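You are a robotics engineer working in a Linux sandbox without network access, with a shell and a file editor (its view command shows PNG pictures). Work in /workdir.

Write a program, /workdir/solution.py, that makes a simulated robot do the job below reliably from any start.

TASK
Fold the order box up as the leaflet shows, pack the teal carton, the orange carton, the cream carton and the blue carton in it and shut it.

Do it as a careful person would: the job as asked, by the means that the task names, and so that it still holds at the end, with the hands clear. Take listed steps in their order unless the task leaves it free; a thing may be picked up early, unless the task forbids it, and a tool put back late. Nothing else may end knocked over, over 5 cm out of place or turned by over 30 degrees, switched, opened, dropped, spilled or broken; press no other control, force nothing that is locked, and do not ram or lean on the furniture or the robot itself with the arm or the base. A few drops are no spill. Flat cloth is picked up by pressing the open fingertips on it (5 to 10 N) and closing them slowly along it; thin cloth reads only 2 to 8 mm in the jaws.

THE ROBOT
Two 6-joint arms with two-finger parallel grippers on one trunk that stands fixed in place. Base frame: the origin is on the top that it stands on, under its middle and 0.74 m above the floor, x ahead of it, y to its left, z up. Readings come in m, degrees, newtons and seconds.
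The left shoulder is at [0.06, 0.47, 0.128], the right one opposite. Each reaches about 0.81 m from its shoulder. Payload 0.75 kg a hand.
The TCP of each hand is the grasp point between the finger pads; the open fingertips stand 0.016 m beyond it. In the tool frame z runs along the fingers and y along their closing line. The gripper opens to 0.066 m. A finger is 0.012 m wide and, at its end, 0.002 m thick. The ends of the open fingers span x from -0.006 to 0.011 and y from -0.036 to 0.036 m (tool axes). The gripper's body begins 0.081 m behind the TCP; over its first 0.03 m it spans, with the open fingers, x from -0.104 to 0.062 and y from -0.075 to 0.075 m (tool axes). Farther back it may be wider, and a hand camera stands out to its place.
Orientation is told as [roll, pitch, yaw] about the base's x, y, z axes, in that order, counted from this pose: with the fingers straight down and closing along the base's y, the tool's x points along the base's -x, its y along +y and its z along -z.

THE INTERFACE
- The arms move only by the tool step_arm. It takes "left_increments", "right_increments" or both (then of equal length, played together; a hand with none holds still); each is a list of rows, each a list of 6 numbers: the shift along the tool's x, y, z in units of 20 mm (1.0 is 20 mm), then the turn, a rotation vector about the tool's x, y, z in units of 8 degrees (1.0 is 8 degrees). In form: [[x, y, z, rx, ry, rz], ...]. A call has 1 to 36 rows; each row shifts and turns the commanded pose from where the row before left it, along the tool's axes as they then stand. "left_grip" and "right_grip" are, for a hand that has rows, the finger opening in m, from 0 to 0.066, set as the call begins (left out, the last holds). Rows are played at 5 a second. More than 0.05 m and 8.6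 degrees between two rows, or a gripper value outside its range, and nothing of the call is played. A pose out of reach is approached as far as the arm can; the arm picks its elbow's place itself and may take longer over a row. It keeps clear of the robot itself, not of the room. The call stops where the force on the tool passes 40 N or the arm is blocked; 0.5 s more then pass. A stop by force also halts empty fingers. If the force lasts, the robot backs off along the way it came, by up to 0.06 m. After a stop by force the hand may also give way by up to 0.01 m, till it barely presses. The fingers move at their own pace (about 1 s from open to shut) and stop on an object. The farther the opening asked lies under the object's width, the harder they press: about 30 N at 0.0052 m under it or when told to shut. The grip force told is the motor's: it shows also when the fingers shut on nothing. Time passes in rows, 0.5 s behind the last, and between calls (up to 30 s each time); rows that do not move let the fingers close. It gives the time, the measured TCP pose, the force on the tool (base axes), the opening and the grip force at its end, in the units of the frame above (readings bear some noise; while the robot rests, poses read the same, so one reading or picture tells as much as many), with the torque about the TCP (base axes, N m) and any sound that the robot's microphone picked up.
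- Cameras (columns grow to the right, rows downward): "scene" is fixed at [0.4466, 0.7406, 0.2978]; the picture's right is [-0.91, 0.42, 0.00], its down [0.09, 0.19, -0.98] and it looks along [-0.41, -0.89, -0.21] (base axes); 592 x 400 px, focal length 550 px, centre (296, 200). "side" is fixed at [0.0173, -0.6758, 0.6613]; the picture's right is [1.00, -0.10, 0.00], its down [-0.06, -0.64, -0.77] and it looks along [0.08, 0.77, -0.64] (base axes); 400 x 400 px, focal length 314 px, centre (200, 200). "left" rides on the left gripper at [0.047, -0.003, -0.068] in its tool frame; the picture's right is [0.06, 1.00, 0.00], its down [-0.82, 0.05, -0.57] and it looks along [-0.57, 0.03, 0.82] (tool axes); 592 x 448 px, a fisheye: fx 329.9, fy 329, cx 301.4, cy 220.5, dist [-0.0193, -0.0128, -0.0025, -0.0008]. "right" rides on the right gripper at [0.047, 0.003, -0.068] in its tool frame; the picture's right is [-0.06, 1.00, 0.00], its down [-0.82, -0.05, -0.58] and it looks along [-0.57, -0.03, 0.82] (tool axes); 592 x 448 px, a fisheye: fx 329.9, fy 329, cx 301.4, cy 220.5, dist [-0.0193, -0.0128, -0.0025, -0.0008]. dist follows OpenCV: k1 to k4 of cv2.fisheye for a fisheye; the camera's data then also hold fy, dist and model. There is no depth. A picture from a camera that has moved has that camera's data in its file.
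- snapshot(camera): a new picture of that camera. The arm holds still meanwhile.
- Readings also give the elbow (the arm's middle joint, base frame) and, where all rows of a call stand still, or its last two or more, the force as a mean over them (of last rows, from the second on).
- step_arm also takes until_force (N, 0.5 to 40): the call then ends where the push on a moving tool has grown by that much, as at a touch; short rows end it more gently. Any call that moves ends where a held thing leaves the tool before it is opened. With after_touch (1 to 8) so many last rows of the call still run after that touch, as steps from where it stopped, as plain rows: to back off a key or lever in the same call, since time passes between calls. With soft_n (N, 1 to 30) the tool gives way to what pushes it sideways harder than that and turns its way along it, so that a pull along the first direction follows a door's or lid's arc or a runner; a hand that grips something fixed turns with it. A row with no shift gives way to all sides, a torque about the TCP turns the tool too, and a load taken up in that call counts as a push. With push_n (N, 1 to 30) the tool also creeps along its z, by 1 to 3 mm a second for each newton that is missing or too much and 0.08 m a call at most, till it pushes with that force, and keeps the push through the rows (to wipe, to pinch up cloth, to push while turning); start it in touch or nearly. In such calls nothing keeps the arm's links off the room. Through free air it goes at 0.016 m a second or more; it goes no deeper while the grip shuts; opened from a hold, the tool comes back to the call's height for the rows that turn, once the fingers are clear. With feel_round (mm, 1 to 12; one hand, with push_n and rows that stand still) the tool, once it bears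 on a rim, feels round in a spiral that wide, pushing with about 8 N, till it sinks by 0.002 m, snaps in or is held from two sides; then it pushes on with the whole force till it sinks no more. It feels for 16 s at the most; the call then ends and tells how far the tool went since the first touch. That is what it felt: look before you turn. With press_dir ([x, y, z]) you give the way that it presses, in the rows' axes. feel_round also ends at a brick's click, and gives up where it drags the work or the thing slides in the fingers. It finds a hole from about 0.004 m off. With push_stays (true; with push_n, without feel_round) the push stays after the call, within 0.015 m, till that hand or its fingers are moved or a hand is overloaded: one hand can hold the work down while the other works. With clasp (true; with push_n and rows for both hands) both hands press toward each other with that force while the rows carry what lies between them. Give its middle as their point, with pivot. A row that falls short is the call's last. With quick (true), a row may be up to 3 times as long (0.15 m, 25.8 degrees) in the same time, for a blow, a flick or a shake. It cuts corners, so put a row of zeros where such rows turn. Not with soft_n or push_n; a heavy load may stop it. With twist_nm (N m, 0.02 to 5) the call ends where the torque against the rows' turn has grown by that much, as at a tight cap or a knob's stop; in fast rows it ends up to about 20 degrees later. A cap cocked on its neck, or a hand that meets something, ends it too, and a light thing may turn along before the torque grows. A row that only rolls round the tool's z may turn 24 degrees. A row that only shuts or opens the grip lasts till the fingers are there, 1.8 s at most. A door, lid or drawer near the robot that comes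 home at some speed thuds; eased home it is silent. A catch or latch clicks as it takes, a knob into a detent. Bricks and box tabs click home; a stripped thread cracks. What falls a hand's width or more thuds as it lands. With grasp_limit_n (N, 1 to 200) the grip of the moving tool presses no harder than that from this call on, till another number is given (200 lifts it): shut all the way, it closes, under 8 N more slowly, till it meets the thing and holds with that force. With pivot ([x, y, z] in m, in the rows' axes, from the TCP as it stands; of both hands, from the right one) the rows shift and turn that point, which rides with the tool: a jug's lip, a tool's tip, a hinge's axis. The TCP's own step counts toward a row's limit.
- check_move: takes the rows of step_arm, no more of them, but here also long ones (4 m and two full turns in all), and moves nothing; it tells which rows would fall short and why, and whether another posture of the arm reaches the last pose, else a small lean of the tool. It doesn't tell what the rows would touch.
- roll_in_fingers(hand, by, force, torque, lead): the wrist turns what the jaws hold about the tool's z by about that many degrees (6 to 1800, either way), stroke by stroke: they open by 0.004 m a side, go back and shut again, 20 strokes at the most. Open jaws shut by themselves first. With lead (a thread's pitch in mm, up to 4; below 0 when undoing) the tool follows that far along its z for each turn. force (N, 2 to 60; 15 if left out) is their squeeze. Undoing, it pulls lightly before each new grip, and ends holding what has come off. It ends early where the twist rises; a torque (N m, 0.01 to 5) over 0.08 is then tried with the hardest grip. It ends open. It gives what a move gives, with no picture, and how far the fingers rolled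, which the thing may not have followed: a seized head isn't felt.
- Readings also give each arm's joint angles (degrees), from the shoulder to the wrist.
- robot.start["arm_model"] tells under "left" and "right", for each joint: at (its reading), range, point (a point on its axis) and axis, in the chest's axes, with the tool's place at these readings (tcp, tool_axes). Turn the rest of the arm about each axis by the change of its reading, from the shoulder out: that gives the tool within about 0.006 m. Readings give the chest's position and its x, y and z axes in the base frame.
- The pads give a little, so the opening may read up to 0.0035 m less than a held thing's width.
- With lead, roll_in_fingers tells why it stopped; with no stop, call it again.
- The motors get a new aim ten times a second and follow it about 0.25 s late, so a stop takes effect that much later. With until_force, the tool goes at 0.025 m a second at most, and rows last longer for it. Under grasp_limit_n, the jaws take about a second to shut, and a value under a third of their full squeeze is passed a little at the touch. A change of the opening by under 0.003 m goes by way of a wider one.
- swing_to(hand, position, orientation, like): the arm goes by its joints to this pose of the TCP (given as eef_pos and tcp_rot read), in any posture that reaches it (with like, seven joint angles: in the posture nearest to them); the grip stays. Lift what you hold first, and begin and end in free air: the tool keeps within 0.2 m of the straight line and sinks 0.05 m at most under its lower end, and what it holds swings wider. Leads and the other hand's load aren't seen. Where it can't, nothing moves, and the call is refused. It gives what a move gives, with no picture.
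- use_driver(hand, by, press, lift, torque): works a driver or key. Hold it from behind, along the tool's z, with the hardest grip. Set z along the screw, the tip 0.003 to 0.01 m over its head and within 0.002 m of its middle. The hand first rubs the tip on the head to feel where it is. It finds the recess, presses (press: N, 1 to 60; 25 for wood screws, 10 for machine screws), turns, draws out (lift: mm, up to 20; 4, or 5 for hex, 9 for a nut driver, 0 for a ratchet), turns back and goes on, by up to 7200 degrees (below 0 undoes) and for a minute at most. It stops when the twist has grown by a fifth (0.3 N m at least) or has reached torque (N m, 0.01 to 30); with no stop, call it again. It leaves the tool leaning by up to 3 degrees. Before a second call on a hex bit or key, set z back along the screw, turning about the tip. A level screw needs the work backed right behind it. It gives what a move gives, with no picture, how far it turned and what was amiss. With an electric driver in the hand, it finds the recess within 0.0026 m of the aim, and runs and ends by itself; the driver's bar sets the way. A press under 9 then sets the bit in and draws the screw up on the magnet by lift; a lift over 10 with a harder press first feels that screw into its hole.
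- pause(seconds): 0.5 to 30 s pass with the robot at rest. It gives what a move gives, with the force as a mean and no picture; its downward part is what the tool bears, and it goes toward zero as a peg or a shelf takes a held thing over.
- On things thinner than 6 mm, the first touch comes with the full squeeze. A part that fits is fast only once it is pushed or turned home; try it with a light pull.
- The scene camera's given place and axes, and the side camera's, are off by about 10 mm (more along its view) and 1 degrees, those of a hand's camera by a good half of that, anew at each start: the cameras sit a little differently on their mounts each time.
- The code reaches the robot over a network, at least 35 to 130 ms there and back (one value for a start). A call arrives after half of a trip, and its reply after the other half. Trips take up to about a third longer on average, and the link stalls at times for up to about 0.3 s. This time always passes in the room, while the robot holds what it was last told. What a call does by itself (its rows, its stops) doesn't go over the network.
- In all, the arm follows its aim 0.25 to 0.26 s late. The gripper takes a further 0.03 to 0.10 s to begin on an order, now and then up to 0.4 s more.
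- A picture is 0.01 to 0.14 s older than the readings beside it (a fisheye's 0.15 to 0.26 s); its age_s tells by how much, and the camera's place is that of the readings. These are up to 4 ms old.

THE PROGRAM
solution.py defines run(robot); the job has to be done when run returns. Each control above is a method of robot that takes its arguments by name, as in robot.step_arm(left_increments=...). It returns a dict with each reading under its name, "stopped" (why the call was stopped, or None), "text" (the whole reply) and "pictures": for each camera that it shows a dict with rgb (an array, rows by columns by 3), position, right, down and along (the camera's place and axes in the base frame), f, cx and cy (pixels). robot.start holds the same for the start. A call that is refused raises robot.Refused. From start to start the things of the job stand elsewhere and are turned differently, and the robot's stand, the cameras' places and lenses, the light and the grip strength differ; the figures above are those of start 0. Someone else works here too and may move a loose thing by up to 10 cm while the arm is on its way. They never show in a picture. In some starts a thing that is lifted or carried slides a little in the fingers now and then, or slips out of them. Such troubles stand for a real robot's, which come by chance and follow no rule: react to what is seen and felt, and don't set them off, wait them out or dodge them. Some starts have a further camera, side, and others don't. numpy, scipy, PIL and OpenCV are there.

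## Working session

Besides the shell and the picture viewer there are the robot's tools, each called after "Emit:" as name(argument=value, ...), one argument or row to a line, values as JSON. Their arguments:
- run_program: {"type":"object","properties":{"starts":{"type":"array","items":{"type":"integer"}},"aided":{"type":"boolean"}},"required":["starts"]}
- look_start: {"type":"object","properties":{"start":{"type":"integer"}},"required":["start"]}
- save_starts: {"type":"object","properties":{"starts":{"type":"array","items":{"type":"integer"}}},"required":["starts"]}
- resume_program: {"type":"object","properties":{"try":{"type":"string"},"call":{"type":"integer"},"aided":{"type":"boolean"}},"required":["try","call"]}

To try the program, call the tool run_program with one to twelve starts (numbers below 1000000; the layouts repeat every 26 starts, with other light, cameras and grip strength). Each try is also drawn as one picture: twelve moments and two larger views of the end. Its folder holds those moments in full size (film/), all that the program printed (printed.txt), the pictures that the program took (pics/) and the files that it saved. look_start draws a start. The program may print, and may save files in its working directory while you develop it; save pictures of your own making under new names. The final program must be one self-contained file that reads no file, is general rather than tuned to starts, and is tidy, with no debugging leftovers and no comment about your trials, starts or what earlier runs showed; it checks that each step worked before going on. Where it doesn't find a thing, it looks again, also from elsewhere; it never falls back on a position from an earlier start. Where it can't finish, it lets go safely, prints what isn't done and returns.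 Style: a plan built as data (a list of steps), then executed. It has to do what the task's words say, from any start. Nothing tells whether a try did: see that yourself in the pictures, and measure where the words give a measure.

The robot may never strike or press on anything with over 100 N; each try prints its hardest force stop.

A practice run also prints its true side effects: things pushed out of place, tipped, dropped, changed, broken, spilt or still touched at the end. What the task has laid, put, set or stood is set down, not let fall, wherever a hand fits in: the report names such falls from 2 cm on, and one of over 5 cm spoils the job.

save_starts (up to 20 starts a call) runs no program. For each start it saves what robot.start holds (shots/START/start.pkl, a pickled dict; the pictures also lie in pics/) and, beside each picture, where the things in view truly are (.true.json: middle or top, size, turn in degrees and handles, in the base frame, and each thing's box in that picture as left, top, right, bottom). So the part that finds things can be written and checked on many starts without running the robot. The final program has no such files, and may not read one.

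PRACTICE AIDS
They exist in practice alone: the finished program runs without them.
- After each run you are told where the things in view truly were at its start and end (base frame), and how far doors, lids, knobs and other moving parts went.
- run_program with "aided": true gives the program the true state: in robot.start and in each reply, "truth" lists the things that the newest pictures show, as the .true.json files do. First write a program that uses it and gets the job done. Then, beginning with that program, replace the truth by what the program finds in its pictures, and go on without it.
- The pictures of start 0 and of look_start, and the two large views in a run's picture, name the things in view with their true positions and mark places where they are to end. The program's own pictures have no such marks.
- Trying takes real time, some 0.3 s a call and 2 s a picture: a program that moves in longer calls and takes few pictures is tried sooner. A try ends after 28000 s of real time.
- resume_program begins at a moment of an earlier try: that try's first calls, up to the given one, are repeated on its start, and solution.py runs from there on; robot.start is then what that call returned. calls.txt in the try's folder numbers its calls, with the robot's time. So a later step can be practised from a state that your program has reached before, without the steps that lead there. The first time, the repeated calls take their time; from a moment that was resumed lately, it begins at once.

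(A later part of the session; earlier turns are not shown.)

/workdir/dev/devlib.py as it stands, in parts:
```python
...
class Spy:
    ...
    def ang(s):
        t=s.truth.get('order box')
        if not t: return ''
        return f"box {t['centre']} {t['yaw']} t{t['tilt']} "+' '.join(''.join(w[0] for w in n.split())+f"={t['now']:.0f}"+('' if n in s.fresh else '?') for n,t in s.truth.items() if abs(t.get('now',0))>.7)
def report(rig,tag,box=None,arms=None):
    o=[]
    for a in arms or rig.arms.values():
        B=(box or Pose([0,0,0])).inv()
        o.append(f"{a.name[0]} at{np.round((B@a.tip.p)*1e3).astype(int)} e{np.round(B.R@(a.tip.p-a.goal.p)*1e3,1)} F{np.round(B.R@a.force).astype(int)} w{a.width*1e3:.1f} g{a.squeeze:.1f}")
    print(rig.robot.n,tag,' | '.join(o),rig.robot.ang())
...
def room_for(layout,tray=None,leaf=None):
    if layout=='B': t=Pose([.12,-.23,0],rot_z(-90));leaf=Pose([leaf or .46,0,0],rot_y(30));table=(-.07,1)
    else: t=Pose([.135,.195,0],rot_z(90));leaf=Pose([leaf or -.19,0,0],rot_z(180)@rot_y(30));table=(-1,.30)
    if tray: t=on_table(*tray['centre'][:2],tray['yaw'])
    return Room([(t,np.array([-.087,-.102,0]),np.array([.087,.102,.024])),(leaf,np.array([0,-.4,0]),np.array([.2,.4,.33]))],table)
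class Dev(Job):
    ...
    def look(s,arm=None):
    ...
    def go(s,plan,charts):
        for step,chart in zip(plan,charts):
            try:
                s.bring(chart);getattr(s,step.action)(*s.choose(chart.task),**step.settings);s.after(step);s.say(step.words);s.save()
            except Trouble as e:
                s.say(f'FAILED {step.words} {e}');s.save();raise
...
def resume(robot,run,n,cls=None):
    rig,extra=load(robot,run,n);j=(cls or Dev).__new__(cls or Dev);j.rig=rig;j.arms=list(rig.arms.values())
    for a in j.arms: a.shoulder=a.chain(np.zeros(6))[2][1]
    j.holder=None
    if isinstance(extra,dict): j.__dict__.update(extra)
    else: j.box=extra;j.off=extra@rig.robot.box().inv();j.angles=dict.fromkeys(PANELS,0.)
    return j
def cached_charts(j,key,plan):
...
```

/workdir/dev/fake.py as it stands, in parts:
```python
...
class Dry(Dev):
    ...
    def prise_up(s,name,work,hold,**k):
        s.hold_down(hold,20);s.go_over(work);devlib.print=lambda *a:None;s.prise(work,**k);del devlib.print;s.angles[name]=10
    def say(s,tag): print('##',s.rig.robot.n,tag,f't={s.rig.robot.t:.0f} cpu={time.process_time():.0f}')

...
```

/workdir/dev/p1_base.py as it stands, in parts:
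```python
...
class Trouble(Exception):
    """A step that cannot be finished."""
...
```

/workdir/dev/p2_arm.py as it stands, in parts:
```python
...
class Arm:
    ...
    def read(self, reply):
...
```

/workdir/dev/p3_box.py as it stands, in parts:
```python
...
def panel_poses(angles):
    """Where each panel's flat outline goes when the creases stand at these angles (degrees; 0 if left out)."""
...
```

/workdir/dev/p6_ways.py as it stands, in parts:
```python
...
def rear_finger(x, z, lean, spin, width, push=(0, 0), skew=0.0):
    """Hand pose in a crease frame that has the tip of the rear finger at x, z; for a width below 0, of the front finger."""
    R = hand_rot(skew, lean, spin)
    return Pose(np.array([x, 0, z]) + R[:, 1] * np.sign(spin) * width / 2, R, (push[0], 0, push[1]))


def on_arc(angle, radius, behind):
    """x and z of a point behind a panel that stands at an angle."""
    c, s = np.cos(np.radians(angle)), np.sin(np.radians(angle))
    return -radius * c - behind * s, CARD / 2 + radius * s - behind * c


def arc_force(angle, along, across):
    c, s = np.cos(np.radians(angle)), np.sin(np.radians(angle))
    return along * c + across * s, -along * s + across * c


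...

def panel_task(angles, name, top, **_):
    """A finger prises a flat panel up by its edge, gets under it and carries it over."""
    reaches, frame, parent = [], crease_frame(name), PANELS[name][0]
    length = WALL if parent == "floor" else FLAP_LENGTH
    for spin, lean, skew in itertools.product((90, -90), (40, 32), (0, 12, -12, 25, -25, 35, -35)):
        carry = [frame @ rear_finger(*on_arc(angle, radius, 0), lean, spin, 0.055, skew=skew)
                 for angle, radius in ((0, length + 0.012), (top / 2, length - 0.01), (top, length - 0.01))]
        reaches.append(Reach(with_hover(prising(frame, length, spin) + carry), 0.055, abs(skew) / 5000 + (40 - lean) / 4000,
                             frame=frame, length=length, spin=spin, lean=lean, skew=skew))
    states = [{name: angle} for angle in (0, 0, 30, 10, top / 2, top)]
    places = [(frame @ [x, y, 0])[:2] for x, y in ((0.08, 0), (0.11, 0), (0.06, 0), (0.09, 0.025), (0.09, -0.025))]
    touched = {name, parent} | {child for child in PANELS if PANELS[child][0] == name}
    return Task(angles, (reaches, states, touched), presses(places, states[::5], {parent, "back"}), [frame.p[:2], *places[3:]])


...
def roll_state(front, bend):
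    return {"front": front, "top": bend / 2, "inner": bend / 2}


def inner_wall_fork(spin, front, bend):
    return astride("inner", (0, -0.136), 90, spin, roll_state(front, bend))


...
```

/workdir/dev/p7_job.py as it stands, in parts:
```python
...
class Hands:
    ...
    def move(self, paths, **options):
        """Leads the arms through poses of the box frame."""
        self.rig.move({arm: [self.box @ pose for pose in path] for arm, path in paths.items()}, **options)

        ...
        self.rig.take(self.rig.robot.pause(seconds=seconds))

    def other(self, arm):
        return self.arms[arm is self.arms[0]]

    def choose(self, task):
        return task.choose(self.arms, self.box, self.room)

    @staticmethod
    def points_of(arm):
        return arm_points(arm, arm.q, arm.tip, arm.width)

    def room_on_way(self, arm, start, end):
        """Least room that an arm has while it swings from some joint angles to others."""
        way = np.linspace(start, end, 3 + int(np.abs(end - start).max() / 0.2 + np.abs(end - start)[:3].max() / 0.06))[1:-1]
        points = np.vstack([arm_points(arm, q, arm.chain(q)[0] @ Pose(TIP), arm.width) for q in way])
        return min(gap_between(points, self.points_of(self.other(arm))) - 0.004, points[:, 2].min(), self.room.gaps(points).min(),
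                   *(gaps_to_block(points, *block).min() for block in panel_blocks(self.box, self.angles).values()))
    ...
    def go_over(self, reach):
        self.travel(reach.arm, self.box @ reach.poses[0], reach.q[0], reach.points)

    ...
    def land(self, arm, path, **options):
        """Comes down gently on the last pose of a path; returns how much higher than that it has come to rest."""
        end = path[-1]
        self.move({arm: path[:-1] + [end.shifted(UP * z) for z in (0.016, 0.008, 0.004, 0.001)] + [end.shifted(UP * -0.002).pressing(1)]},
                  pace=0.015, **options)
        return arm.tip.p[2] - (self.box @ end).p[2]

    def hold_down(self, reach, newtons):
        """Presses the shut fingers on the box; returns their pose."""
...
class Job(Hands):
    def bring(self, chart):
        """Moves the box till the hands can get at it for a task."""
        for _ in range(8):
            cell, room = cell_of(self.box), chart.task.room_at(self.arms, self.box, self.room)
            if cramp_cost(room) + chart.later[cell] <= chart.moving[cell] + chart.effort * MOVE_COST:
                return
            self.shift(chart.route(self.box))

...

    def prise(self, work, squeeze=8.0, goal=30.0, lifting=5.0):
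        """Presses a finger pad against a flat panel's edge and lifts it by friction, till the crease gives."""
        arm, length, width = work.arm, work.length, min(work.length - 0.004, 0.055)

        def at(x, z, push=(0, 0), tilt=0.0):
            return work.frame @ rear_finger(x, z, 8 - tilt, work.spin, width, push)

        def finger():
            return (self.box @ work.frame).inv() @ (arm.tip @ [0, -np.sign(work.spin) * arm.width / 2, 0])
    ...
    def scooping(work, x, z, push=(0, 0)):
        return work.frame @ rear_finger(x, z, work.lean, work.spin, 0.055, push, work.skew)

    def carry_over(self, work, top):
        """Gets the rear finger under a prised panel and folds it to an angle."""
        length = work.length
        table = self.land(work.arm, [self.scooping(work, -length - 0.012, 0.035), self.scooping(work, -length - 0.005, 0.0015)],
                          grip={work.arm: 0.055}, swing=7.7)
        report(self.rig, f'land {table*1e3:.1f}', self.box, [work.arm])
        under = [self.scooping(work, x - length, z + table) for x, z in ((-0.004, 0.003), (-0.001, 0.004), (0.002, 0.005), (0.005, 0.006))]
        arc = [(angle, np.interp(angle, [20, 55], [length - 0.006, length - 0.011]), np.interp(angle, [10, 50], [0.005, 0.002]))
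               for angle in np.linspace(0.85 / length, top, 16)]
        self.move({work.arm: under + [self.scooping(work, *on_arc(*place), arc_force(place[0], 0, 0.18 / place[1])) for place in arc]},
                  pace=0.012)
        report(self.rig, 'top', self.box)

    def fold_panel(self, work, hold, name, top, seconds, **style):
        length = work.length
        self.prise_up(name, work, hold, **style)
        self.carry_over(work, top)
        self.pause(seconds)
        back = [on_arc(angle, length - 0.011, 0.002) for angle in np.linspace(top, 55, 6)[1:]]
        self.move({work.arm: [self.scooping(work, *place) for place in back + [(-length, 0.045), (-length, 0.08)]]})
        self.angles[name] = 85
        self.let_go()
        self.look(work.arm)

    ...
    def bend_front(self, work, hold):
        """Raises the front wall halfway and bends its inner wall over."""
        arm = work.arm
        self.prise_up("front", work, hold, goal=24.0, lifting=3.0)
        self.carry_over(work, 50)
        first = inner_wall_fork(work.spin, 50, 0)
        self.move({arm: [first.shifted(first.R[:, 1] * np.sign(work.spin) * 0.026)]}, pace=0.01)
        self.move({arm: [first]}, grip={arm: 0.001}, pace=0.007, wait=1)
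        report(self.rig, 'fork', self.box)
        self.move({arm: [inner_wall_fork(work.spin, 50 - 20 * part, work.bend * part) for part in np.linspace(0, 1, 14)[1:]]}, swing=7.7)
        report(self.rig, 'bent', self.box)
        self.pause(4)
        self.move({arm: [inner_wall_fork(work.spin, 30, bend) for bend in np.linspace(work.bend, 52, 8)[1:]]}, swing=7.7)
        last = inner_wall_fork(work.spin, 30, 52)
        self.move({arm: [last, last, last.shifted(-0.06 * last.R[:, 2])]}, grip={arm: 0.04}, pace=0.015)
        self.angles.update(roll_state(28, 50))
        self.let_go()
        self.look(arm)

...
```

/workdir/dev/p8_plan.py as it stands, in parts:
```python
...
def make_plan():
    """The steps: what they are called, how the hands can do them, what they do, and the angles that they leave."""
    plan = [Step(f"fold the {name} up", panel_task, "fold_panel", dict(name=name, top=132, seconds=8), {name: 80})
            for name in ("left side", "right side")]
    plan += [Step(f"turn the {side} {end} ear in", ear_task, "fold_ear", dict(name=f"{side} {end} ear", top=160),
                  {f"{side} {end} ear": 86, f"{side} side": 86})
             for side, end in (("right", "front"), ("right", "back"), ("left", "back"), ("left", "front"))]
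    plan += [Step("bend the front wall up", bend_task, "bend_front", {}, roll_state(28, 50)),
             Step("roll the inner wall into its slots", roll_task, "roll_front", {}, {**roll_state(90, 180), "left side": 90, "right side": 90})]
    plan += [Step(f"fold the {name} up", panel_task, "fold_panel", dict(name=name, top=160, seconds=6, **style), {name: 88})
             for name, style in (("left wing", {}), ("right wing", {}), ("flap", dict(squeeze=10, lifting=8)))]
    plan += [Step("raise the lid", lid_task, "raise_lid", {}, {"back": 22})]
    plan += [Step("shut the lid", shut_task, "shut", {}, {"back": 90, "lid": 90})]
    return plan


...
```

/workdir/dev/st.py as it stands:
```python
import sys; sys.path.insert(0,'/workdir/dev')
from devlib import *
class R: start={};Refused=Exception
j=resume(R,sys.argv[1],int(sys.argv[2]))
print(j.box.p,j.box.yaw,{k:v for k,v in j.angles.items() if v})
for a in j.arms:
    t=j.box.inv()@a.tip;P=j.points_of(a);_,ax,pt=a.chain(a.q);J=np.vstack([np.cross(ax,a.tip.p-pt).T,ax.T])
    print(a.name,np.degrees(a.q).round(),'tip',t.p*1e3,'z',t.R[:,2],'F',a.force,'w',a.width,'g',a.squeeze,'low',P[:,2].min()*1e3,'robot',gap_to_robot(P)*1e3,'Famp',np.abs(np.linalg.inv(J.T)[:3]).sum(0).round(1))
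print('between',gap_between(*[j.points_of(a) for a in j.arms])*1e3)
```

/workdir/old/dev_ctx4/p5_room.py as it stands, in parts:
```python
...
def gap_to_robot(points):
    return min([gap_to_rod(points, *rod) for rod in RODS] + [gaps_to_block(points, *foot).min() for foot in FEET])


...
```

```bash
cd /workdir && ls runs | tail -8 && cat runs/038_start24/printed.txt | cut -c1-260 | tail -70; ls runs/038_start24; nproc; free -g
```

```text
031_start24
032_start24
033_start24
034_start24
035_start24
036_start24
037_start24
038_start24
   use room 5 l c2 [-117    0    5] z[ 0.1  0.  -1. ] x[-0. -1. -0.] q5 31 || r c5 [13  0  3] z[-0.3 -0.4 -0.9] x[-0.4 -0.7  0.5] q5 61 gap 14
prise z0=1.3 g4.8 g6.4 g7.2 x0=2.7 |1 g8.0 |4 g8.1 |8 g8.4 |13 g8.3 |14 g8.4 |18 g8.2 |22 g8.1 |25 g7.6 |27 g8.3 |30 g7.1 |34 g9.1 N22 box [0.165, 0.113, 0.002] -101.0 t0 ls=12
48 land 0.6 l at[-127   -2   17] e[-0.3 -1.8  2.6] F[-5 -3 16] w54.7 g0.0 box [0.165, 0.113, 0.002] -101.0 t0 ls=12
49 top l at[-52   1  45] e[-1.9  0.7  0.1] F[-9 -4  2] w55.3 g1.3 | r at[13 -1  5] e[ 2.7 -0.2 -0.8] F[ 6  1 25] w0.0 g25.8 box [0.165, 0.113, 0.002] -101.0 t0 ls=129
## 53 fold the left side up box [0.166, 0.114, 0.002] -101.0 t0 ls=76
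STATE 53
   shift [161. 114.] -101 -> [160. 140.] -70 3
   use room 19 l c1 [-103  -35   27] z[ 0.2  0.  -1. ] x[0. 1. 0.] q5 36 None
   use room 10 r c0 [117   0   5] z[-0.1  0.  -1. ] x[ 0. -1. -0.] q5 35 || l c5 [-13   0   3] z[ 0.4  0.2 -0.9] x[0.8 0.4 0.5] q5 26 gap 15
prise z0=-0.4 g5.8 g8.1 x0=2.3 |2 g6.9 |7 g7.8 |11 g7.0 |12 g7.8 |14 g8.0 |18 g7.4 |18 g8.9 |22 g8.1 |29 g7.6 |27 g8.4 |30 g8.9 |37 g7.9 N23 box [0.17, 0.145, 0.001] -68.0 t0 ls=76 rs=14
83 land -0.3 r at[128   0  19] e[-0.2  0.   1.7] F[1 2 8] w55.1 g0.1 box [0.17, 0.145, 0.002] -68.0 t0 ls=76 rs=14
84 top l at[-15  -1   7] e[-2.8  1.3 -0.5] F[-2  0 23] w0.0 g26.3 | r at[54  4 47] e[ 2.3  3.7 -0.5] F[10 -7  4] w55.3 g0.1 box [0.17, 0.145, 0.001] -68.0 t0 ls=76 rs=128
## 88 fold the right side up box [0.17, 0.144, 0.002] -68.0 t0 ls=76 rs=76
STATE 88
   use room 20 r c4 [ 102 -104   34] z[-0.2 -0.3 -1. ] x[-0.   1.  -0.3] q5 51 || l c4 [  0 170   3] z[ 0.  0. -1.] x[ 0.5 -0.9  0. ] q5 52 gap 40
95 ear l at[ -2 170   3] e[-1.7  0.  -0.1] F[-2  0 19] w0.0 g25.6 | r at[ 83 -38  34] e[-2.2 -2.9 -0.2] F[11 -4 -1] w2.5 g32.6 box [0.17, 0.144, 0.002] -68.0 t0 ls=76? rs=87 rfe=153
## 100 turn the right front ear in box [0.17, 0.144, 0.002] -68.0 t0 ls=76? rs=76 rfe=86
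STATE 100
   shift [165. 144.] -68 -> [160. 120.] -120 5
   use room 20 l c1 [103   0  27] z[-0.2 -0.3 -0.9] x[ 0.1 -1.   0.3] q5 83 None
   use room 20 l c0 [ 99 104  34] z[-0.1  0.  -1. ] x[0. 1. 0.] q5 67 || r c10 [  0 170   3] z[-0.3 -0.6 -0.7] x[ 0.9 -0.5 -0. ] q5 55 gap 26
115 ear l at[84 37 34] e[-1.7  2.5 -0.4] F[-7 -2  0] w2.6 g32.4 | r at[ -2 168   2] e[-1.9 -2.1 -1.1] F[ 0 -1 15] w0.0 g25.8 box [0.169, 0.119, 0.003] -120.0 t0 ls=76? l=2 bw=-2 rbe=154 rs=86 rfe=86
## 120 turn the right back ear in box [0.169, 0.12, 0.002] -120.0 t0 ls=76 bw=-1 rbe=84 rs=76 rfe=86
STATE 120
   use room 17 l c4 [-102  104   34] z[ 0.2  0.3 -1. ] x[ 0.  -1.  -0.3] q5 36 || r c10 [  0 170   3] z[-0.3 -0.6 -0.7] x[-0.9  0.5 -0. ] q5 54 gap 19
128 ear l at[-86  39  34] e[-0.3  3.8  0. ] F[-2 -4 -1] w2.6 g32.8 | r at[  1 168   2] e[ 0.9 -2.3 -0.8] F[ 1 -1 15] w0.0 g26.2 box [0.169, 0.123, 0.003] -121.0 t0 lbe=152 ls=84 l=1 bw=-1 rbe=84 rs=76? rfe=86?
## 133 turn the left back ear in box [0.169, 0.123, 0.002] -121.0 t0 lbe=85 ls=76 rbe=84 rs=76 rfe=86?
STATE 133
   use room 20 l c0 [ -99 -104   34] z[ 0.1  0.  -1. ] x[0. 1. 0.] q5 50 || r c5 [  0 170   3] z[-0.3  0.  -1. ] x[ 1.  -0.  -0.3] q5 53 gap 25
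141 ear l at[-84 -32  35] e[1.5 2.9 1.1] F[5 7 2] w1.8 g32.7 | r at[  0 170   3] e[-1.   0.  -0.2] F[-4  0 15] w0.0 g25.8 box [0.17, 0.124, 0.002] -121.0 t0 lbe=85 ls=87 lfe=160 rbe=84 rs=76? rfe=86?
## 146 turn the left front ear in box [0.17, 0.124, 0.002] -121.0 t0 lbe=85 ls=77 lfe=86 rbe=84 rs=76? rfe=86?
STATE 146
   use room 14 l c7 [   0 -145    5] z[ 0.   0.1 -1. ] x[-1. -0. -0.] q5 43 || r c5 [30 30  3] z[-0.  -0.5 -0.9] x[-0.  -0.9  0.5] q5 68 gap 17
prise z0=1.7 g4.4 g5.6 g7.5 x0=0.6 |1 g5.4 |4 g6.3 |8 g7.0 |12 g7.9 |18 g0.1 N36 box [0.172, 0.119, 0.001] -120.0 t0 lbe=85 ls=77 lfe=86 rbe=85 rs=75 rfe=86
prise z0=1.6 g3.0 g4.6 g6.5 g6.6 x0=0.7 |1 g7.1 |3 g7.0 |7 g8.0 |15 g0.1 N35 box [0.173, 0.116, 0.001] -119.0 t0 lbe=85 ls=76 lfe=86 rbe=85 rs=74 rfe=86
prise z0=1.4 g4.0 g4.9 g6.5 g7.8 x0=0.6 |1 g7.0 |3 g7.5 |7 g7.3 |15 g0.1 N35 box [0.174, 0.115, 0.001] -119.0 t0 lbe=85 ls=76 lfe=86 rbe=86 rs=74 rfe=86
prise z0=1.7 g3.1 g4.6 g6.8 x0=0.9 |0 g6.6 |3 g6.7 |9 g0.0 N33 box [0.175, 0.114, 0.001] -118.0 t0 lbe=85 ls=76 lfe=86 iw=1 rbe=86 rs=74 rfe=86
prise z0=1.4 g3.3 g5.1 g6.2 g7.7 x0=0.3 |1 g6.8 |2 g7.5 |7 g7.7 |12 g8.0 |15 g7.7 |18 g7.6 |23 g3.7 |25 g2.7 N45 box [0.176, 0.112, 0.001] -117.0 t0 lbe=85 ls=76 lfe=86 wt=8 iw=23 rbe=87 rs=74 rfe=86
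prise z0=1.4 g2.7 g2.2 g2.4 g3.9 x0=8.1 |3 g1.0 N34 box [0.176, 0.112, 0.001] -117.0 t0 lbe=85 ls=76 lfe=86 fw=1 wt=9 iw=23 rbe=87 rs=74 rfe=86
prise z0=1.3 g5.1 g2.2 g2.4 g2.1 x0=14.0 |3 g1.7 N34 box [0.176, 0.113, 0.001] -117.0 t0 lbe=85 ls=76 lfe=86 fw=1 wt=9 iw=23 rbe=87 rs=74 rfe=86
prise z0=1.4 g1.8 g1.8 g3.3 g1.7 x0=13.2 |4 g1.1 N34 box [0.176, 0.113, 0.001] -117.0 t0 lbe=85 ls=76 lfe=86 fw=1 wt=9 iw=23 rbe=87 rs=74 rfe=86
## 232 FAILED bend the front wall up the front does not come up box [0.176, 0.113, 0.001] -117.0 t0 lbe=85 ls=76 lfe=86 fw=1 wt=9 iw=23 rbe=87 rs=74 rfe=86
STATE 232
Traceback (most recent call last):
  File "solution.py", line 9, in run
    script(j)
    ~~~~~~^^^
  File "solution.py", line 5, in script
    j.go(plan[first:],charts[first:])
    ~~~~^^^^^^^^^^^^^^^^^^^^^^^^^^^^^
  File "/workdir/dev/devlib.py", line 65, in go
    s.bring(chart);getattr(s,step.action)(*s.choose(chart.task),**step.settings);s.after(step);s.say(step.words);s.save()
                   ~~~~~~~~~~~~~~~~~~~~~~^^^^^^^^^^^^^^^^^^^^^^^^^^^^^^^^^^^^^^^
  File "/workdir/dev/p7_job.py", line 257, in bend_front
    self.prise_up("front", work, hold, goal=24.0, lifting=3.0)
    ~~~~~~~~~~~~~^^^^^^^^^^^^^^^^^^^^^^^^^^^^^^^^^^^^^^^^^^^^^
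  File "/workdir/dev/p7_job.py", line 203, in prise_up
    raise Trouble(f"the {name} does not come up")
devlib.Trouble: the front does not come up
calls.txt
film
film.png
pics
printed.txt
solution.py
state100.pkl
state120.pkl
state133.pkl
state146.pkl
state232.pkl
state53.pkl
state88.pkl
view100.pkl
view108.pkl
view113.pkl
view120.pkl
view126.pkl
view133.pkl
view139.pkl
view146.pkl
view151.pkl
view162.pkl
view173.pkl
view184.pkl
view193.pkl
view208.pkl
view216.pkl
view224.pkl
view232.pkl
view30.pkl
view47.pkl
view53.pkl
view60.pkl
view65.pkl
view82.pkl
view88.pkl
view93.pkl
2
               total        used        free      shared  buff/cache   available
Mem:               3           0           3           0           0           3
Swap:              0           0           0
```

View /workdir/start0/pics/000_scene.png

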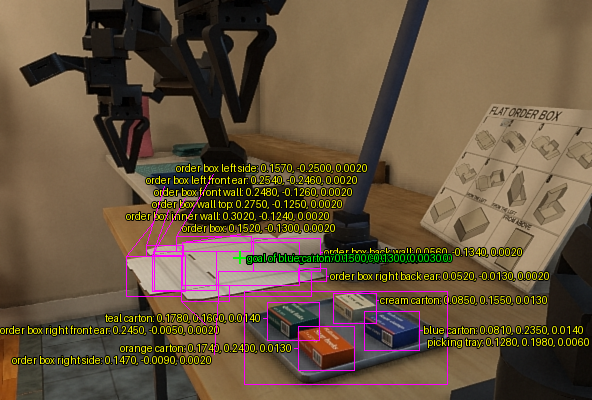

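View /workdir/runs/038_start24/film.png

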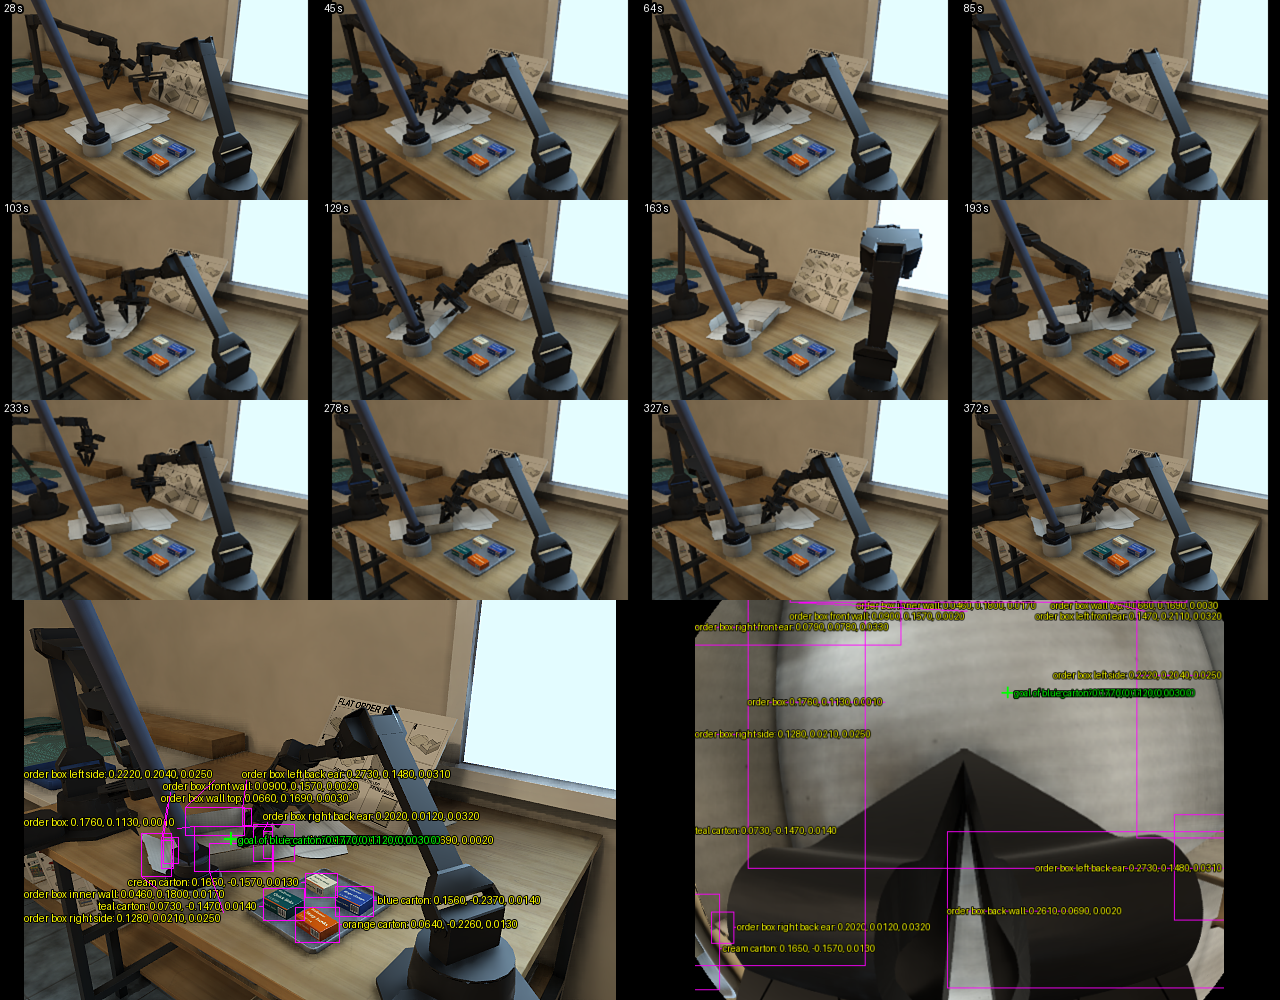

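```bash
cd /workdir && cat dev/x_fold.py | head -80; sed -n 146,165p runs/038_start24/calls.txt | cut -c1-200; ls tmp pics | head -60
```

```text
CREASE_TORQUE = 1.6  # N m per m of crease
def crease_frame(box, name, along=0.0):
    _, point, axis, _ = PANELS[name]
    inward = np.cross(axis, UP)
    return box @ Pose(point * [1, 1, 0] + np.abs(axis) * along, np.c_[inward, np.cross(UP, inward), UP])

def finger(frame, x, z, lean, spin, width=0.0, push=(0, 0), skew=0.0, y=0.0):
    R = hand_rot(skew, lean, spin)
    return frame @ Pose(np.array([x, y, z]) + R[:, 1] * np.sign(spin) * width / 2, R, (push[0], 0, push[1]))

def on_arc(angle, radius, below):
    c, s = np.cos(np.radians(angle)), np.sin(np.radians(angle))
    return -radius * c - below * s, CARD / 2 + radius * s - below * c

def arc_force(angle, along, across):
    c, s = np.cos(np.radians(angle)), np.sin(np.radians(angle))
    return along * c + across * s, -along * s + across * c

class X:
    def __init__(s,rig,box,off=None): s.rig,s.box=rig,box;s.L,s.R=rig.arms['left'],rig.arms['right'];s.off=off
    def go(s,tag,paths,**k):
        r=s.rig.move(paths,**k);report(s.rig,tag,s.box,paths);return r
    def wait(s,t): s.rig.take(s.rig.robot.pause(seconds=t));print('  wait',s.rig.robot.ang())
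    def P(s,u,v,z,hd,ln=0,sp=0,f=0): return (s.box@Pose([u,v,z],hand_rot(hd,ln,sp))).pressing(f)
    def over(s,aims,z=.09,grip=None):
        s.rig.move({a:[Pose([*a.goal.p[:2],max(z,a.goal.p[2])],a.goal.R),Pose([*p.p[:2],max(z,p.p[2])],p.R),p] for a,p in aims.items()},grip=grip,pace=.025)
    def press(s,a,p,f=15):
        s.rig.move({a:[p.shifted([0,0,.006])]},pace=.01);s.go('hold',{a:[p.pressing(f)]},pace=.003)
    def track(s):
        s.box=s.rig.robot.box()@s.off
    def crack(s,a,h,C,L,spin,G=8,goal=32,lever=None,T=5):
        lever=lever or L;W=min(L-.004,.06)
        F=lambda x,z,push=(0,0),t=0:finger(C,x,z,8-t,spin,W,push)
        low=lambda:(C.inv()@(a.tip@np.array([0,-np.sign(spin)*a.width/2,0])))
        s.rig.move({a:[F(-L-.005,.012),F(-L-.005,.006)]},grip={a:W},pace=.01)
        s.rig.move({a:[F(-L-.005,-.001,(0,-1))]},pace=.003);z0=low()[2];N=2*G
        s.rig.move({a:[F(-L-.005+.005*k/4,z0,(N*k/4,-3-N*.3*k/4)) for k in (1,2,3,4)]},pace=.002)
        o=f'crack z0={z0*1e3:.1f} g{a.squeeze}'
        for _ in range(3):
            if a.squeeze>G-1.5: break
            N+=min(6,2*(G-a.squeeze));s.rig.move({a:[F(-L,z0,(N,-3-.3*N))]});o+=f' g{a.squeeze}'
        x0,_,z0=low()+[L,0,0];o+=f' x0={x0*1e3:.1f}';t=-4;best=now=0
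        for _ in range(14):
            t+=4;x,z=on_arc(t,L,.0015);aim=now+4
            if not s.rig.move({a:[F(x+x0,z+z0,arc_force(aim,N,T*min(1,aim/12)),min(20,now+2))]},pace=.002): break
            now=np.degrees(np.arcsin(np.clip((low()[2]-z0)/L,0,1)));o+=f' |{now:.0f} g{a.squeeze}'
            if a.squeeze<2: break
            best=now;N+=np.clip(2*(G-a.squeeze),-3,4)
            if now>goal: break
        x,z=on_arc(best,L,.0015)
        s.rig.move({a:[F(x+x0,z+z0,t=min(20,best)),F(-L-.014,z+z0+.004)]},pace=.006)
        print(o,f'N{N:.0f}',s.rig.robot.ang());return best
    def ear(s,a,su,sv,hd,W=.062,z=.034,hold=5,shut=.012):
        # inner finger path, in mm from the ear's hinge: a inward, b along the side
        def F(i,b,zz=z,w=W): return s.P(su*(.0965-i+w/2),sv*(.0683-b),zz,hd,0,0)
        s.over({a:F(-.028,-.036,.075)},z=.1,grip={a:W})
        s.go('down',{a:[F(-.028,-.036)]},pace=.01)
        s.go('ear',{a:[F(.012,-.036),F(.03,-.026),F(.04,-.005),F(.04,.026)]},pace=.008)
        s.go('shut',{a:[F(.008,.026,w=shut)]},grip={a:shut},pace=.003)
        s.wait(hold)
        s.go('open',{a:[F(.04,.026),F(.04,.026,.075)]},grip={a:W},pace=.008)
    def fold(s,a,C,L,spin,top,skew=0,hold=10,tq=.18,W=.055,r=None,lean=45,back=45):
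        F=lambda x,z,push=(0,0),ln=lean:finger(C,x,z,ln,spin,W,push,skew)
        r=r or L-.011
        s.rig.move({a:[F(-L-.012,.02),F(-L-.008,.003)]},grip={a:W},pace=.01)
        s.go('scoop',{a:[F(-L+.005,.003)]},pace=.004)
        if not s.go('fold',{a:[F(*on_arc(t,np.interp(t,[20,55],[L-.006,r]),np.interp(t,[10,50],[.005,.002])),arc_force(t,0,tq/r)) for t in np.linspace(14,top,12)]},pace=.006): raise Trouble('fold')
        if hold: s.wait(hold)
        s.go('back',{a:[F(*on_arc(t,r,.002)) for t in np.linspace(top,back,5)[1:]]},pace=.012)

_mv=Rig.move
def _strict(rig,*a,**k):
    if not _mv(rig,*a,**k) and not k.get('until_force'): report(rig,'STOP');raise Trouble('stopped')
    return True
Rig.move=_strict
146 256.2 s snapshot
147 258.1 s swing_to
148 260.3 s step_arm
149 261.7 s step_arm
150 263.0 s swing_to
151 263.1 s snapshot
152 265.3 s step_arm
153 266.9 s step_arm
154 267.9 s step_arm
155 268.7 s step_arm
156 269.7 s step_arm
157 270.9 s step_arm
158 271.9 s step_arm
159 272.9 s step_arm
160 273.9 s step_arm
161 277.6 s step_arm
162 277.6 s snapshot
163 279.8 s step_arm
164 281.4 s step_arm
165 282.2 s step_arm
pics:

tmp:
a.png
a.py
b.png
cal.py
charts_24_489b431c.pkl
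d1.txt
d2.txt
fit0.py
fit1.py
geo.py
mosaic.png
pnp.pkl
poses.pkl
probeD.pkl
sA.txt
sB.txt
scene0.png
scene18.png
scene27.png
scene9.png
searchA.pkl
searchA_old.pkl
searchB.pkl
searchB_old.pkl
side0.png
```

```bash
cd /workdir && cp -r dev old/dev_ctx5 && python3 - <<'EOF'
import re
s=open('dev/p7_job.py').read()
a=s.index('    def prise(self');b=s.index('    @staticmethod\n    def scooping')
s=s[:a]+'''    def prise(self, work, goal=38.0, lifting=7.0, squeeze=13.0, curl=1.0):
        """Presses a finger pad against a flat panel's edge and lifts it by friction, till the crease gives.

        The jaws, closing with a limited force, keep the pad pressed on however the arms give way."""
        arm, length, width = work.arm, work.length, min(work.length + 0.012, 0.062)

        def at(x, z, push=(0, 0), tilt=0.0):
            return work.frame @ rear_finger(x, z, 8 - tilt, work.spin, width, push)

        def finger():
            return (self.box @ work.frame).inv() @ (arm.tip @ [0, -np.sign(work.spin) * arm.width / 2, 0])

        self.land(arm, [at(-length - 0.005, 0.001)], grip={arm: width})
        table = finger()[2]
        self.move({arm: [at(-length - 0.002, table, (4, -4)), at(-length, table, (squeeze, -7))]}, wait=5,
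                  grip={arm: 0.0}, grasp_limit_n=squeeze)
        o = f'prise z0={table*1e3:.1f} g{arm.squeeze} w{arm.width*1e3:.0f} at{(finger()+[length,0,0])*1e3}'
        start = [0, table]
        arc = [at(*np.add(start, on_arc(angle, length, 0.0015)), arc_force(angle, squeeze, lifting * min(1, angle / 12)),
                  min(20, curl * angle)) for angle in np.linspace(0, goal, 11)[1:]]
        self.move({arm: arc}, pace=0.008)
        o += f' -> g{arm.squeeze} w{arm.width*1e3:.0f} at{finger()*1e3} {self.rig.robot.ang()}'
        x, z = on_arc(goal, length, 0.0015)
        self.move({arm: [at(x, z, tilt=20), at(-length - 0.014, z + 0.004), work.poses[0]]}, pace=0.012, grip={arm: width}, grasp_limit_n=200)
        print(o)

    def prise_up(self, name, work, hold, **style):
        self.hold_down(hold, 20)
        self.go_over(work)
        for attempt in range(5):
            self.look(work.arm)
            if edge_height(name, self.angles) > 0.0045:
                return
            if attempt < 4:
                self.prise(work, **style)
        raise Trouble(f"the {name} does not come up")

'''+s[b:]
a=s.index('    def carry_over');b=s.index('    def fold_panel')
s=s[:a]+'''    def scoop(self, work, onward):
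        """Gets the rear finger under a prised panel and goes on through places of the crease frame."""
        length = work.length
        table = self.land(work.arm, [self.scooping(work, -length - 0.012, 0.035), self.scooping(work, -length - 0.005, 0.0015)],
                          grip={work.arm: 0.055}, swing=7.7)
        report(self.rig, f'land {table*1e3:.1f}', self.box, [work.arm])
        under = [(x - length, z + max(table, -0.0015)) for x, z in ((-0.004, 0.003), (-0.001, 0.004), (0.002, 0.005), (0.005, 0.006))]
        self.move({work.arm: [self.scooping(work, *place) for place in under + onward]}, pace=0.012)
        report(self.rig, 'top', self.box)

'''+s[b:]
s=s.replace('''        self.carry_over(work, top)
''','''        arc = [(angle, np.interp(angle, [20, 55], [length - 0.006, length - 0.011]), np.interp(angle, [10, 50], [0.005, 0.002]))
               for angle in np.linspace(0.85 / length, top, 16)]
        self.scoop(work, [(*on_arc(*place), arc_force(place[0], 0, 0.18 / place[1])) for place in arc])
''')
a=s.index('        self.prise_up("front"');b=s.index("        report(self.rig, 'bent'")
s=s[:a]+'''        self.prise_up("inner", work, hold, goal=26.0, lifting=5.0, curl=1.4)
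        behind = [work.frame.inv() @ (panel_poses(roll_state(front, bend))["inner"] @ [0, v, -0.002])
                  for front, bend, v in ((3, 15, -0.165), (8, 22, -0.162), (14, 28, -0.156), (20, 30, -0.147), (20, 30, -0.136))]
        self.scoop(work, [(x, z, (0, 2)) for x, _, z in behind])
        first = inner_wall_fork(work.spin, 20, 30)
        self.move({arm: [first]}, grip={arm: 0.001}, pace=0.007, wait=2)
        report(self.rig, 'fork', self.box)
        self.move({arm: [inner_wall_fork(work.spin, *state) for state in ((50, 30), (45, 55), (38, 80), (30, work.bend))]}, swing=7.7, pace=0.008)
'''+s[b:]
open('dev/p7_job.py','w').write(s)
s=open('dev/p6_ways.py').read()
s=s.replace('''def panel_task(''','''def edge_height(name, angles):
    """How high a panel's free edge stands over the table."""
    _, point, axis, outline = PANELS[name]
    farthest = outline[(outline @ np.cross(UP, axis)[:2]).argmax()]
    return (panel_poses(angles)[name] @ [*farthest, 0])[2]


def panel_task(''')
open('dev/p6_ways.py','w').write(s)
s=open('dev/st.py').read().replace(",'robot',gap_to_robot(P)*1e3","")
open('dev/st.py','w').write(s)
s=open('dev/devlib.py').read()
s=s.replace("s.bring(chart);getattr","s.bring(chart);s.step=step.words;getattr")
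open('dev/devlib.py','w').write(s)
s=open('dev/fake.py').read()
s=s.replace("s.angles[name]=10\n","s.angles[name]=10\n")
open('dev/fake.py','w').write(s)
EOF
cat > solution.py <<'EOF'
import sys; sys.path.insert(0,'/workdir/dev')
import devlib; from devlib import *
def script(j,first=0,last=99):
    j.room=room_for('B',dict(centre=[.116,-.192],yaw=-96),.49);plan=make_plan();charts=cached_charts(j,24,plan)
    j.go(plan[first:last],charts[first:last])
def run(robot):
    j=resume(robot,'038_start24',146)
    script(j,6)
if __name__=='__main__':
    from fake import Dry
    script(Dry(24))
EOF
python3 - <<'EOF'
import sys; sys.path.insert(0,'/workdir/dev')
from devlib import *
for n in ('left side','right wing','flap','inner'): print(n,edge_height(n,{n:10}))
EOF
OMP_NUM_THREADS=1 python3 solution.py 2>&1 | tail -50
```

```text
left side 0.008357900898494343
right wing 0.006933985841625519
flap 0.006899256206092129
inner 0.008566278711694665
   use room 10 l c4 [-117    0    5] z[ 0.1  0.  -1. ] x[-0. -1. -0.] q5 39 || r c5 [13  0  3] z[-0.4 -0.2 -0.9] x[-0.7 -0.4  0.5] q5 40 gap 15
## 14 fold the left side up t=41 cpu=92
   shift [165. 116.] -100 -> [160. 140.] -70 3
   use room 20 l c1 [-101    0   28] z[ 0.2  0.3 -1. ] x[ 0.  -1.  -0.3] q5 33 None
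   use room 10 r c0 [117   0   5] z[-0.1  0.  -1. ] x[ 0. -1. -0.] q5 35 || l c5 [-13   0   3] z[ 0.4  0.2 -0.9] x[0.8 0.4 0.5] q5 27 gap 15
## 31 fold the right side up t=88 cpu=92
   use room 20 r c4 [ 102 -104   34] z[-0.2 -0.3 -1. ] x[-0.   1.  -0.3] q5 50 || l c4 [  0 170   3] z[ 0.  0. -1.] x[ 0.5 -0.9  0. ] q5 53 gap 40
## 40 turn the right front ear in t=114 cpu=92
   shift [160. 140.] -70 -> [160. 120.] -120 5
   use room 20 l c0 [98  0 28] z[-0.1  0.  -1. ] x[-0. -1. -0.] q5 68 None
   use room 20 l c0 [ 99 104  34] z[-0.1  0.  -1. ] x[0. 1. 0.] q5 67 || r c10 [  0 170   3] z[-0.3 -0.6 -0.7] x[ 0.9 -0.5 -0. ] q5 55 gap 26
## 55 turn the right back ear in t=149 cpu=93
   use room 17 l c4 [-102  104   34] z[ 0.2  0.3 -1. ] x[ 0.  -1.  -0.3] q5 36 || r c10 [  0 170   3] z[-0.3 -0.6 -0.7] x[-0.9  0.5 -0. ] q5 54 gap 19
## 65 turn the left back ear in t=174 cpu=93
   use room 20 l c0 [ -99 -104   34] z[ 0.1  0.  -1. ] x[0. 1. 0.] q5 50 || r c5 [  0 170   3] z[-0.3  0.  -1. ] x[ 1.  -0.  -0.3] q5 53 gap 25
## 75 turn the left front ear in t=201 cpu=93
   use room 14 l c7 [   0 -145    5] z[ 0.   0.1 -1. ] x[-1. -0. -0.] q5 44 || r c5 [30 30  3] z[-0.  -0.5 -0.9] x[-0.  -0.9  0.5] q5 68 gap 17
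## 90 bend the front wall up t=239 cpu=93
   use room 20 l c0 [   0 -182   57] z[ 0.   0.3 -0.9] x[-1. -0. -0.] q5 51 || r c7 [  0 100   3] z[-0.3  0.  -1. ] x[-0. -1. -0.] q5 54 gap 28
## 106 roll the inner wall into its slots t=263 cpu=93
   use room 13 l c2 [-105  190    5] z[ 0.1  0.  -1. ] x[-0. -1. -0.] q5 59 || r c8 [ 18 190   3] z[-0.6 -0.3 -0.7] x[-0.5  0.9 -0. ] q5 27 gap 17
## 118 fold the left wing up t=299 cpu=94
   use room 11 r c7 [105 190   5] z[-0.1  0.  -1. ] x[ 0. -1. -0.] q5 29 || l c8 [-18 190   3] z[ 0.7  0.  -0.7] x[-0.  1. -0.] q5 56 gap 25
## 133 fold the right wing up t=341 cpu=94
   shift [160. 120.] -120 -> [160.  60.] -50 7
   use room 20 l c2 [-40 -68  25] z[ 0.3  0.  -1. ] x[-1.   0.  -0.3] q5 35 None
   shift [160.  69.] -80 -> [160.  60.] -50 3
   use room 12 r c2 [ 70 -68  25] z[-0.3  0.  -1. ] x[-1.  -0.   0.3] q5 43 None
   use room 20 l c2 [  0 265   5] z[ 0.  -0.1 -1. ] x[-1.  0. -0.] q5 55 || r c8 [  0 143   3] z[ 0.   0.7 -0.7] x[-1.  0. -0.] q5 39 gap 25
## 156 fold the flap up t=397 cpu=95
   use room 20 l c2 [  0 253  21] z[ 0.3 -0.  -1. ] x[-1.  -0.  -0.3] q5 37 || r c3 [40  0  3] z[ 0.   0.3 -1. ] x[-1.  0. -0.] q5 50 gap 23
## 165 raise the lid t=420 cpu=95
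   use room 13 l c2 [  0 263  54] z[ 0.3 -0.8 -0.5] x[-0.2  0.5 -0.9] q5 57 || r c6 [ 70 -68  25] z[-0.7  0.  -0.7] x[-0.7 -0.   0.7] q5 47 gap 24
## 187 shut the lid t=461 cpu=95
```

Emit:
resume_program(
  try="038_start24",
  call=146,
  aided=true,
)

```text
start 24: the program crashed; ended at 371 s after 62 calls; force stops 0; side effects: order lid is still touched; picture: runs/039_start24/film.png
truly, at the start (base frame, m): order box middle [0.165, 0.116, 0.002], turned -100.0 degrees; teal carton middle [0.073, -0.147, 0.014], turned -93.0 degrees; order box inside top [0.167, 0.116, 0.003], turned -100.0 degrees; orange carton middle [0.064, -0.226, 0.013], turned -99.0 degrees; cream carton middle [0.165, -0.157, 0.013], turned -99.0 degrees; blue carton middle [0.156, -0.237, 0.014], turned -93.0 degrees; order box left back ear middle [0.28, 0.218, 0.002], turned to 0.0 degrees (shut 90.0, open 0.0); order box left lid wing middle [0.37, 0.191, 0.002], turned to 0.0 degrees (shut 90.0, open 0.0); order box left side middle [0.186, 0.235, 0.002], turned to 0.0 degrees (shut 90.0, open 0.0); order box left front ear middle [0.09, 0.252, 0.002], turned to -0.0 degrees (shut 90.0, open 0.0); order box lid middle [0.348, 0.084, 0.002], turned to 0.0 degrees (shut 90.0, open 0.0); order box back wall middle [0.259, 0.099, 0.002], turned to -0.0 degrees (shut 90.0, open 0.0)
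truly, at the end (base frame, m): order box middle [0.177, 0.119, 0.002], turned -122.0 degrees; teal carton middle [0.073, -0.147, 0.014], turned -93.0 degrees; order box inside top [0.178, 0.118, 0.003], turned -122.0 degrees; orange carton middle [0.064, -0.226, 0.013], turned -99.0 degrees; cream carton middle [0.165, -0.157, 0.013], turned -99.0 degrees; blue carton middle [0.156, -0.237, 0.014], turned -93.0 degrees; order box lid middle [0.335, 0.021, 0.001], turned to 0.0 degrees (shut 90.0, open 0.0); order box left lid wing middle [0.396, 0.113, 0.002], turned to 0.1 degrees (shut 90.0, open 0.0); order box right lid wing middle [0.28, -0.074, 0.002], turned to 0.2 degrees (shut 90.0, open 0.0); order box lid flap middle [0.408, -0.024, 0.002], turned to 0.2 degrees (shut 90.0, open 0.0); order box back wall middle [0.258, 0.069, 0.002], turned to -0.1 degrees (shut 90.0, open 0.0); order box right back ear middle [0.196, 0.017, 0.032], turned to 86.3 degrees (shut 90.0, open 0.0); order box left back ear middle [0.277, 0.146, 0.031], turned to 85.1 degrees (shut 90.0, open 0.0); order box left side middle [0.231, 0.206, 0.025], turned to 76.4 degrees (shut 90.0, open 0.0); order box right side middle [0.123, 0.031, 0.025], turned to 74.1 degrees (shut 90.0, open 0.0); order box leaflet middle [0.589, 0.004, 0.133], turned -105.0 degrees
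truly, parts that move: order box left back ear turns from 90 (shut) to 0 (open) degrees: 0 at the start, 0 to 152.1 on the way, 85.1 at the end; order box left lid wing turns from 90 (shut) to 0 (open) degrees: 0 at the start, 0 to 0.3 on the way, 0.1 at the end; order box left side turns from 90 (shut) to 0 (open) degrees: 0 at the start, 0 to 129.9 on the way, 76.4 at the end; order box left front ear turns from 90 (shut) to 0 (open) degrees: -0 at the start, -0 to 159.8 on the way, 85.8 at the end; order box lid turns from 90 (shut) to 0 (open) degrees: 0 at the start, -0.1 to 2.9 on the way, 0 at the end; order box back wall turns from 90 (shut) to 0 (open) degrees: -0 at the start, -2.8 to 0.3 on the way, -0.1 at the end; order box right back ear turns from 90 (shut) to 0 (open) degrees: 0 at the start, 0 to 153.8 on the way, 86.3 at the end; order box right lid wing turns from 90 (shut) to 0 (open) degrees: 0 at the start, 0 to 0.2 on the way, 0.2 at the end
=85 ls=76? lfe=86 fw=13 wt=11 iw=37 rbe=86 rs=74 rfe=86
180 home l at[ -1 -70  12] e[-0.8 -1.7 -2.1] F[ 6  6 -4] w0.0 g25.5 | r at[  0 100   2] e[-1.  -0.6 -0.7] F[ 2  1 21] w0.0 g25.8 box [0.175, 0.118, 0.002] -121.0 t0 lbe=85 ls=76? lfe=86 fw=13 wt=11 iw=37 rbe=86 rs=74 rfe=86
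## 183 roll the inner wall into its slots box [0.175, 0.118, 0.002] -121.0 t0 lbe=85 ls=76? lfe=86 fw=13 wt=11 iw=37 rbe=86 rs=74 rfe=86
STATE 183
   use room 13 l c7 [-105  190    5] z[ 0.1  0.  -1. ] x[-0. -1. -0.] q5 63 || r c8 [ 18 190   3] z[-0.6 -0.3 -0.7] x[-0.5  0.9 -0. ] q5 26 gap 17
prise z0=-0.3 g6.3 w20 at[ 1.83 -0.12  0.41] -> g19.0 w0 at[14.54 -4.   16.03] box [0.176, 0.119, 0.002] -121.0 t0 lbe=85 ls=76 lfe=86? fw=13? wt=11? iw=37? rbe=86 rs=74 rfe=86?
prise z0=-0.3 g5.2 w22 at[ 2.59 -0.36  0.22] -> g25.8 w0 at[14.53 -3.91 16.06] box [0.176, 0.119, 0.002] -122.0 t0 lbe=85 ls=76 lfe=86? fw=13? wt=11? iw=37? rbe=86 rs=74 rfe=86?
prise z0=-0.1 g6.7 w20 at[-0.71  0.06  0.24] -> g11.2 w0 at[12.72 -2.97 16.03] box [0.176, 0.119, 0.002] -122.0 t0 lbe=85 ls=76 lfe=86? fw=13? wt=11? iw=37? rbe=86 rs=74 rfe=86?
prise z0=-0.2 g8.5 w19 at[-0.34  0.82  0.16] -> g0.1 w0 at[17.71 -4.59 15.52] box [0.177, 0.119, 0.002] -122.0 t0 lbe=85 ls=76 lfe=86? fw=13? wt=11? iw=37? rbe=86 rs=74 rfe=86?
## 208 FAILED fold the left wing up the left wing does not come up box [0.177, 0.119, 0.002] -122.0 t0 lbe=85 ls=76 lfe=86? fw=13? wt=11? iw=37? rbe=86 rs=74 rfe=86?
STATE 208
Traceback (most recent call last):
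  File "solution.py", line 8, in run
    script(j,6)
    ~~~~~~^^^^^
  File "solution.py", line 5, in script
    j.go(plan[first:last],charts[first:last])
    ~~~~^^^^^^^^^^^^^^^^^^^^^^^^^^^^^^^^^^^^^
  File "/workdir/dev/devlib.py", line 65, in go
    s.bring(chart);s.step=step.words;getattr(s,step.action)(*s.choose(chart.task),**step.settings);s.after(step);s.say(step.words);s.save()
                                     ~~~~~~~~~~~~~~~~~~~~~~^^^^^^^^^^^^^^^^^^^^^^^^^^^^^^^^^^^^^^^
  File "/workdir/dev/p7_job.py", line 212, in fold_panel
    self.prise_up(name, work, hold, **style)
    ~~~~~~~~~~~~~^^^^^^^^^^^^^^^^^^^^^^^^^^^
  File "/workdir/dev/p7_job.py", line 194, in prise_up
    raise Trouble(f"the {name} does not come up")
devlib.Trouble: the left wing does not come up
```

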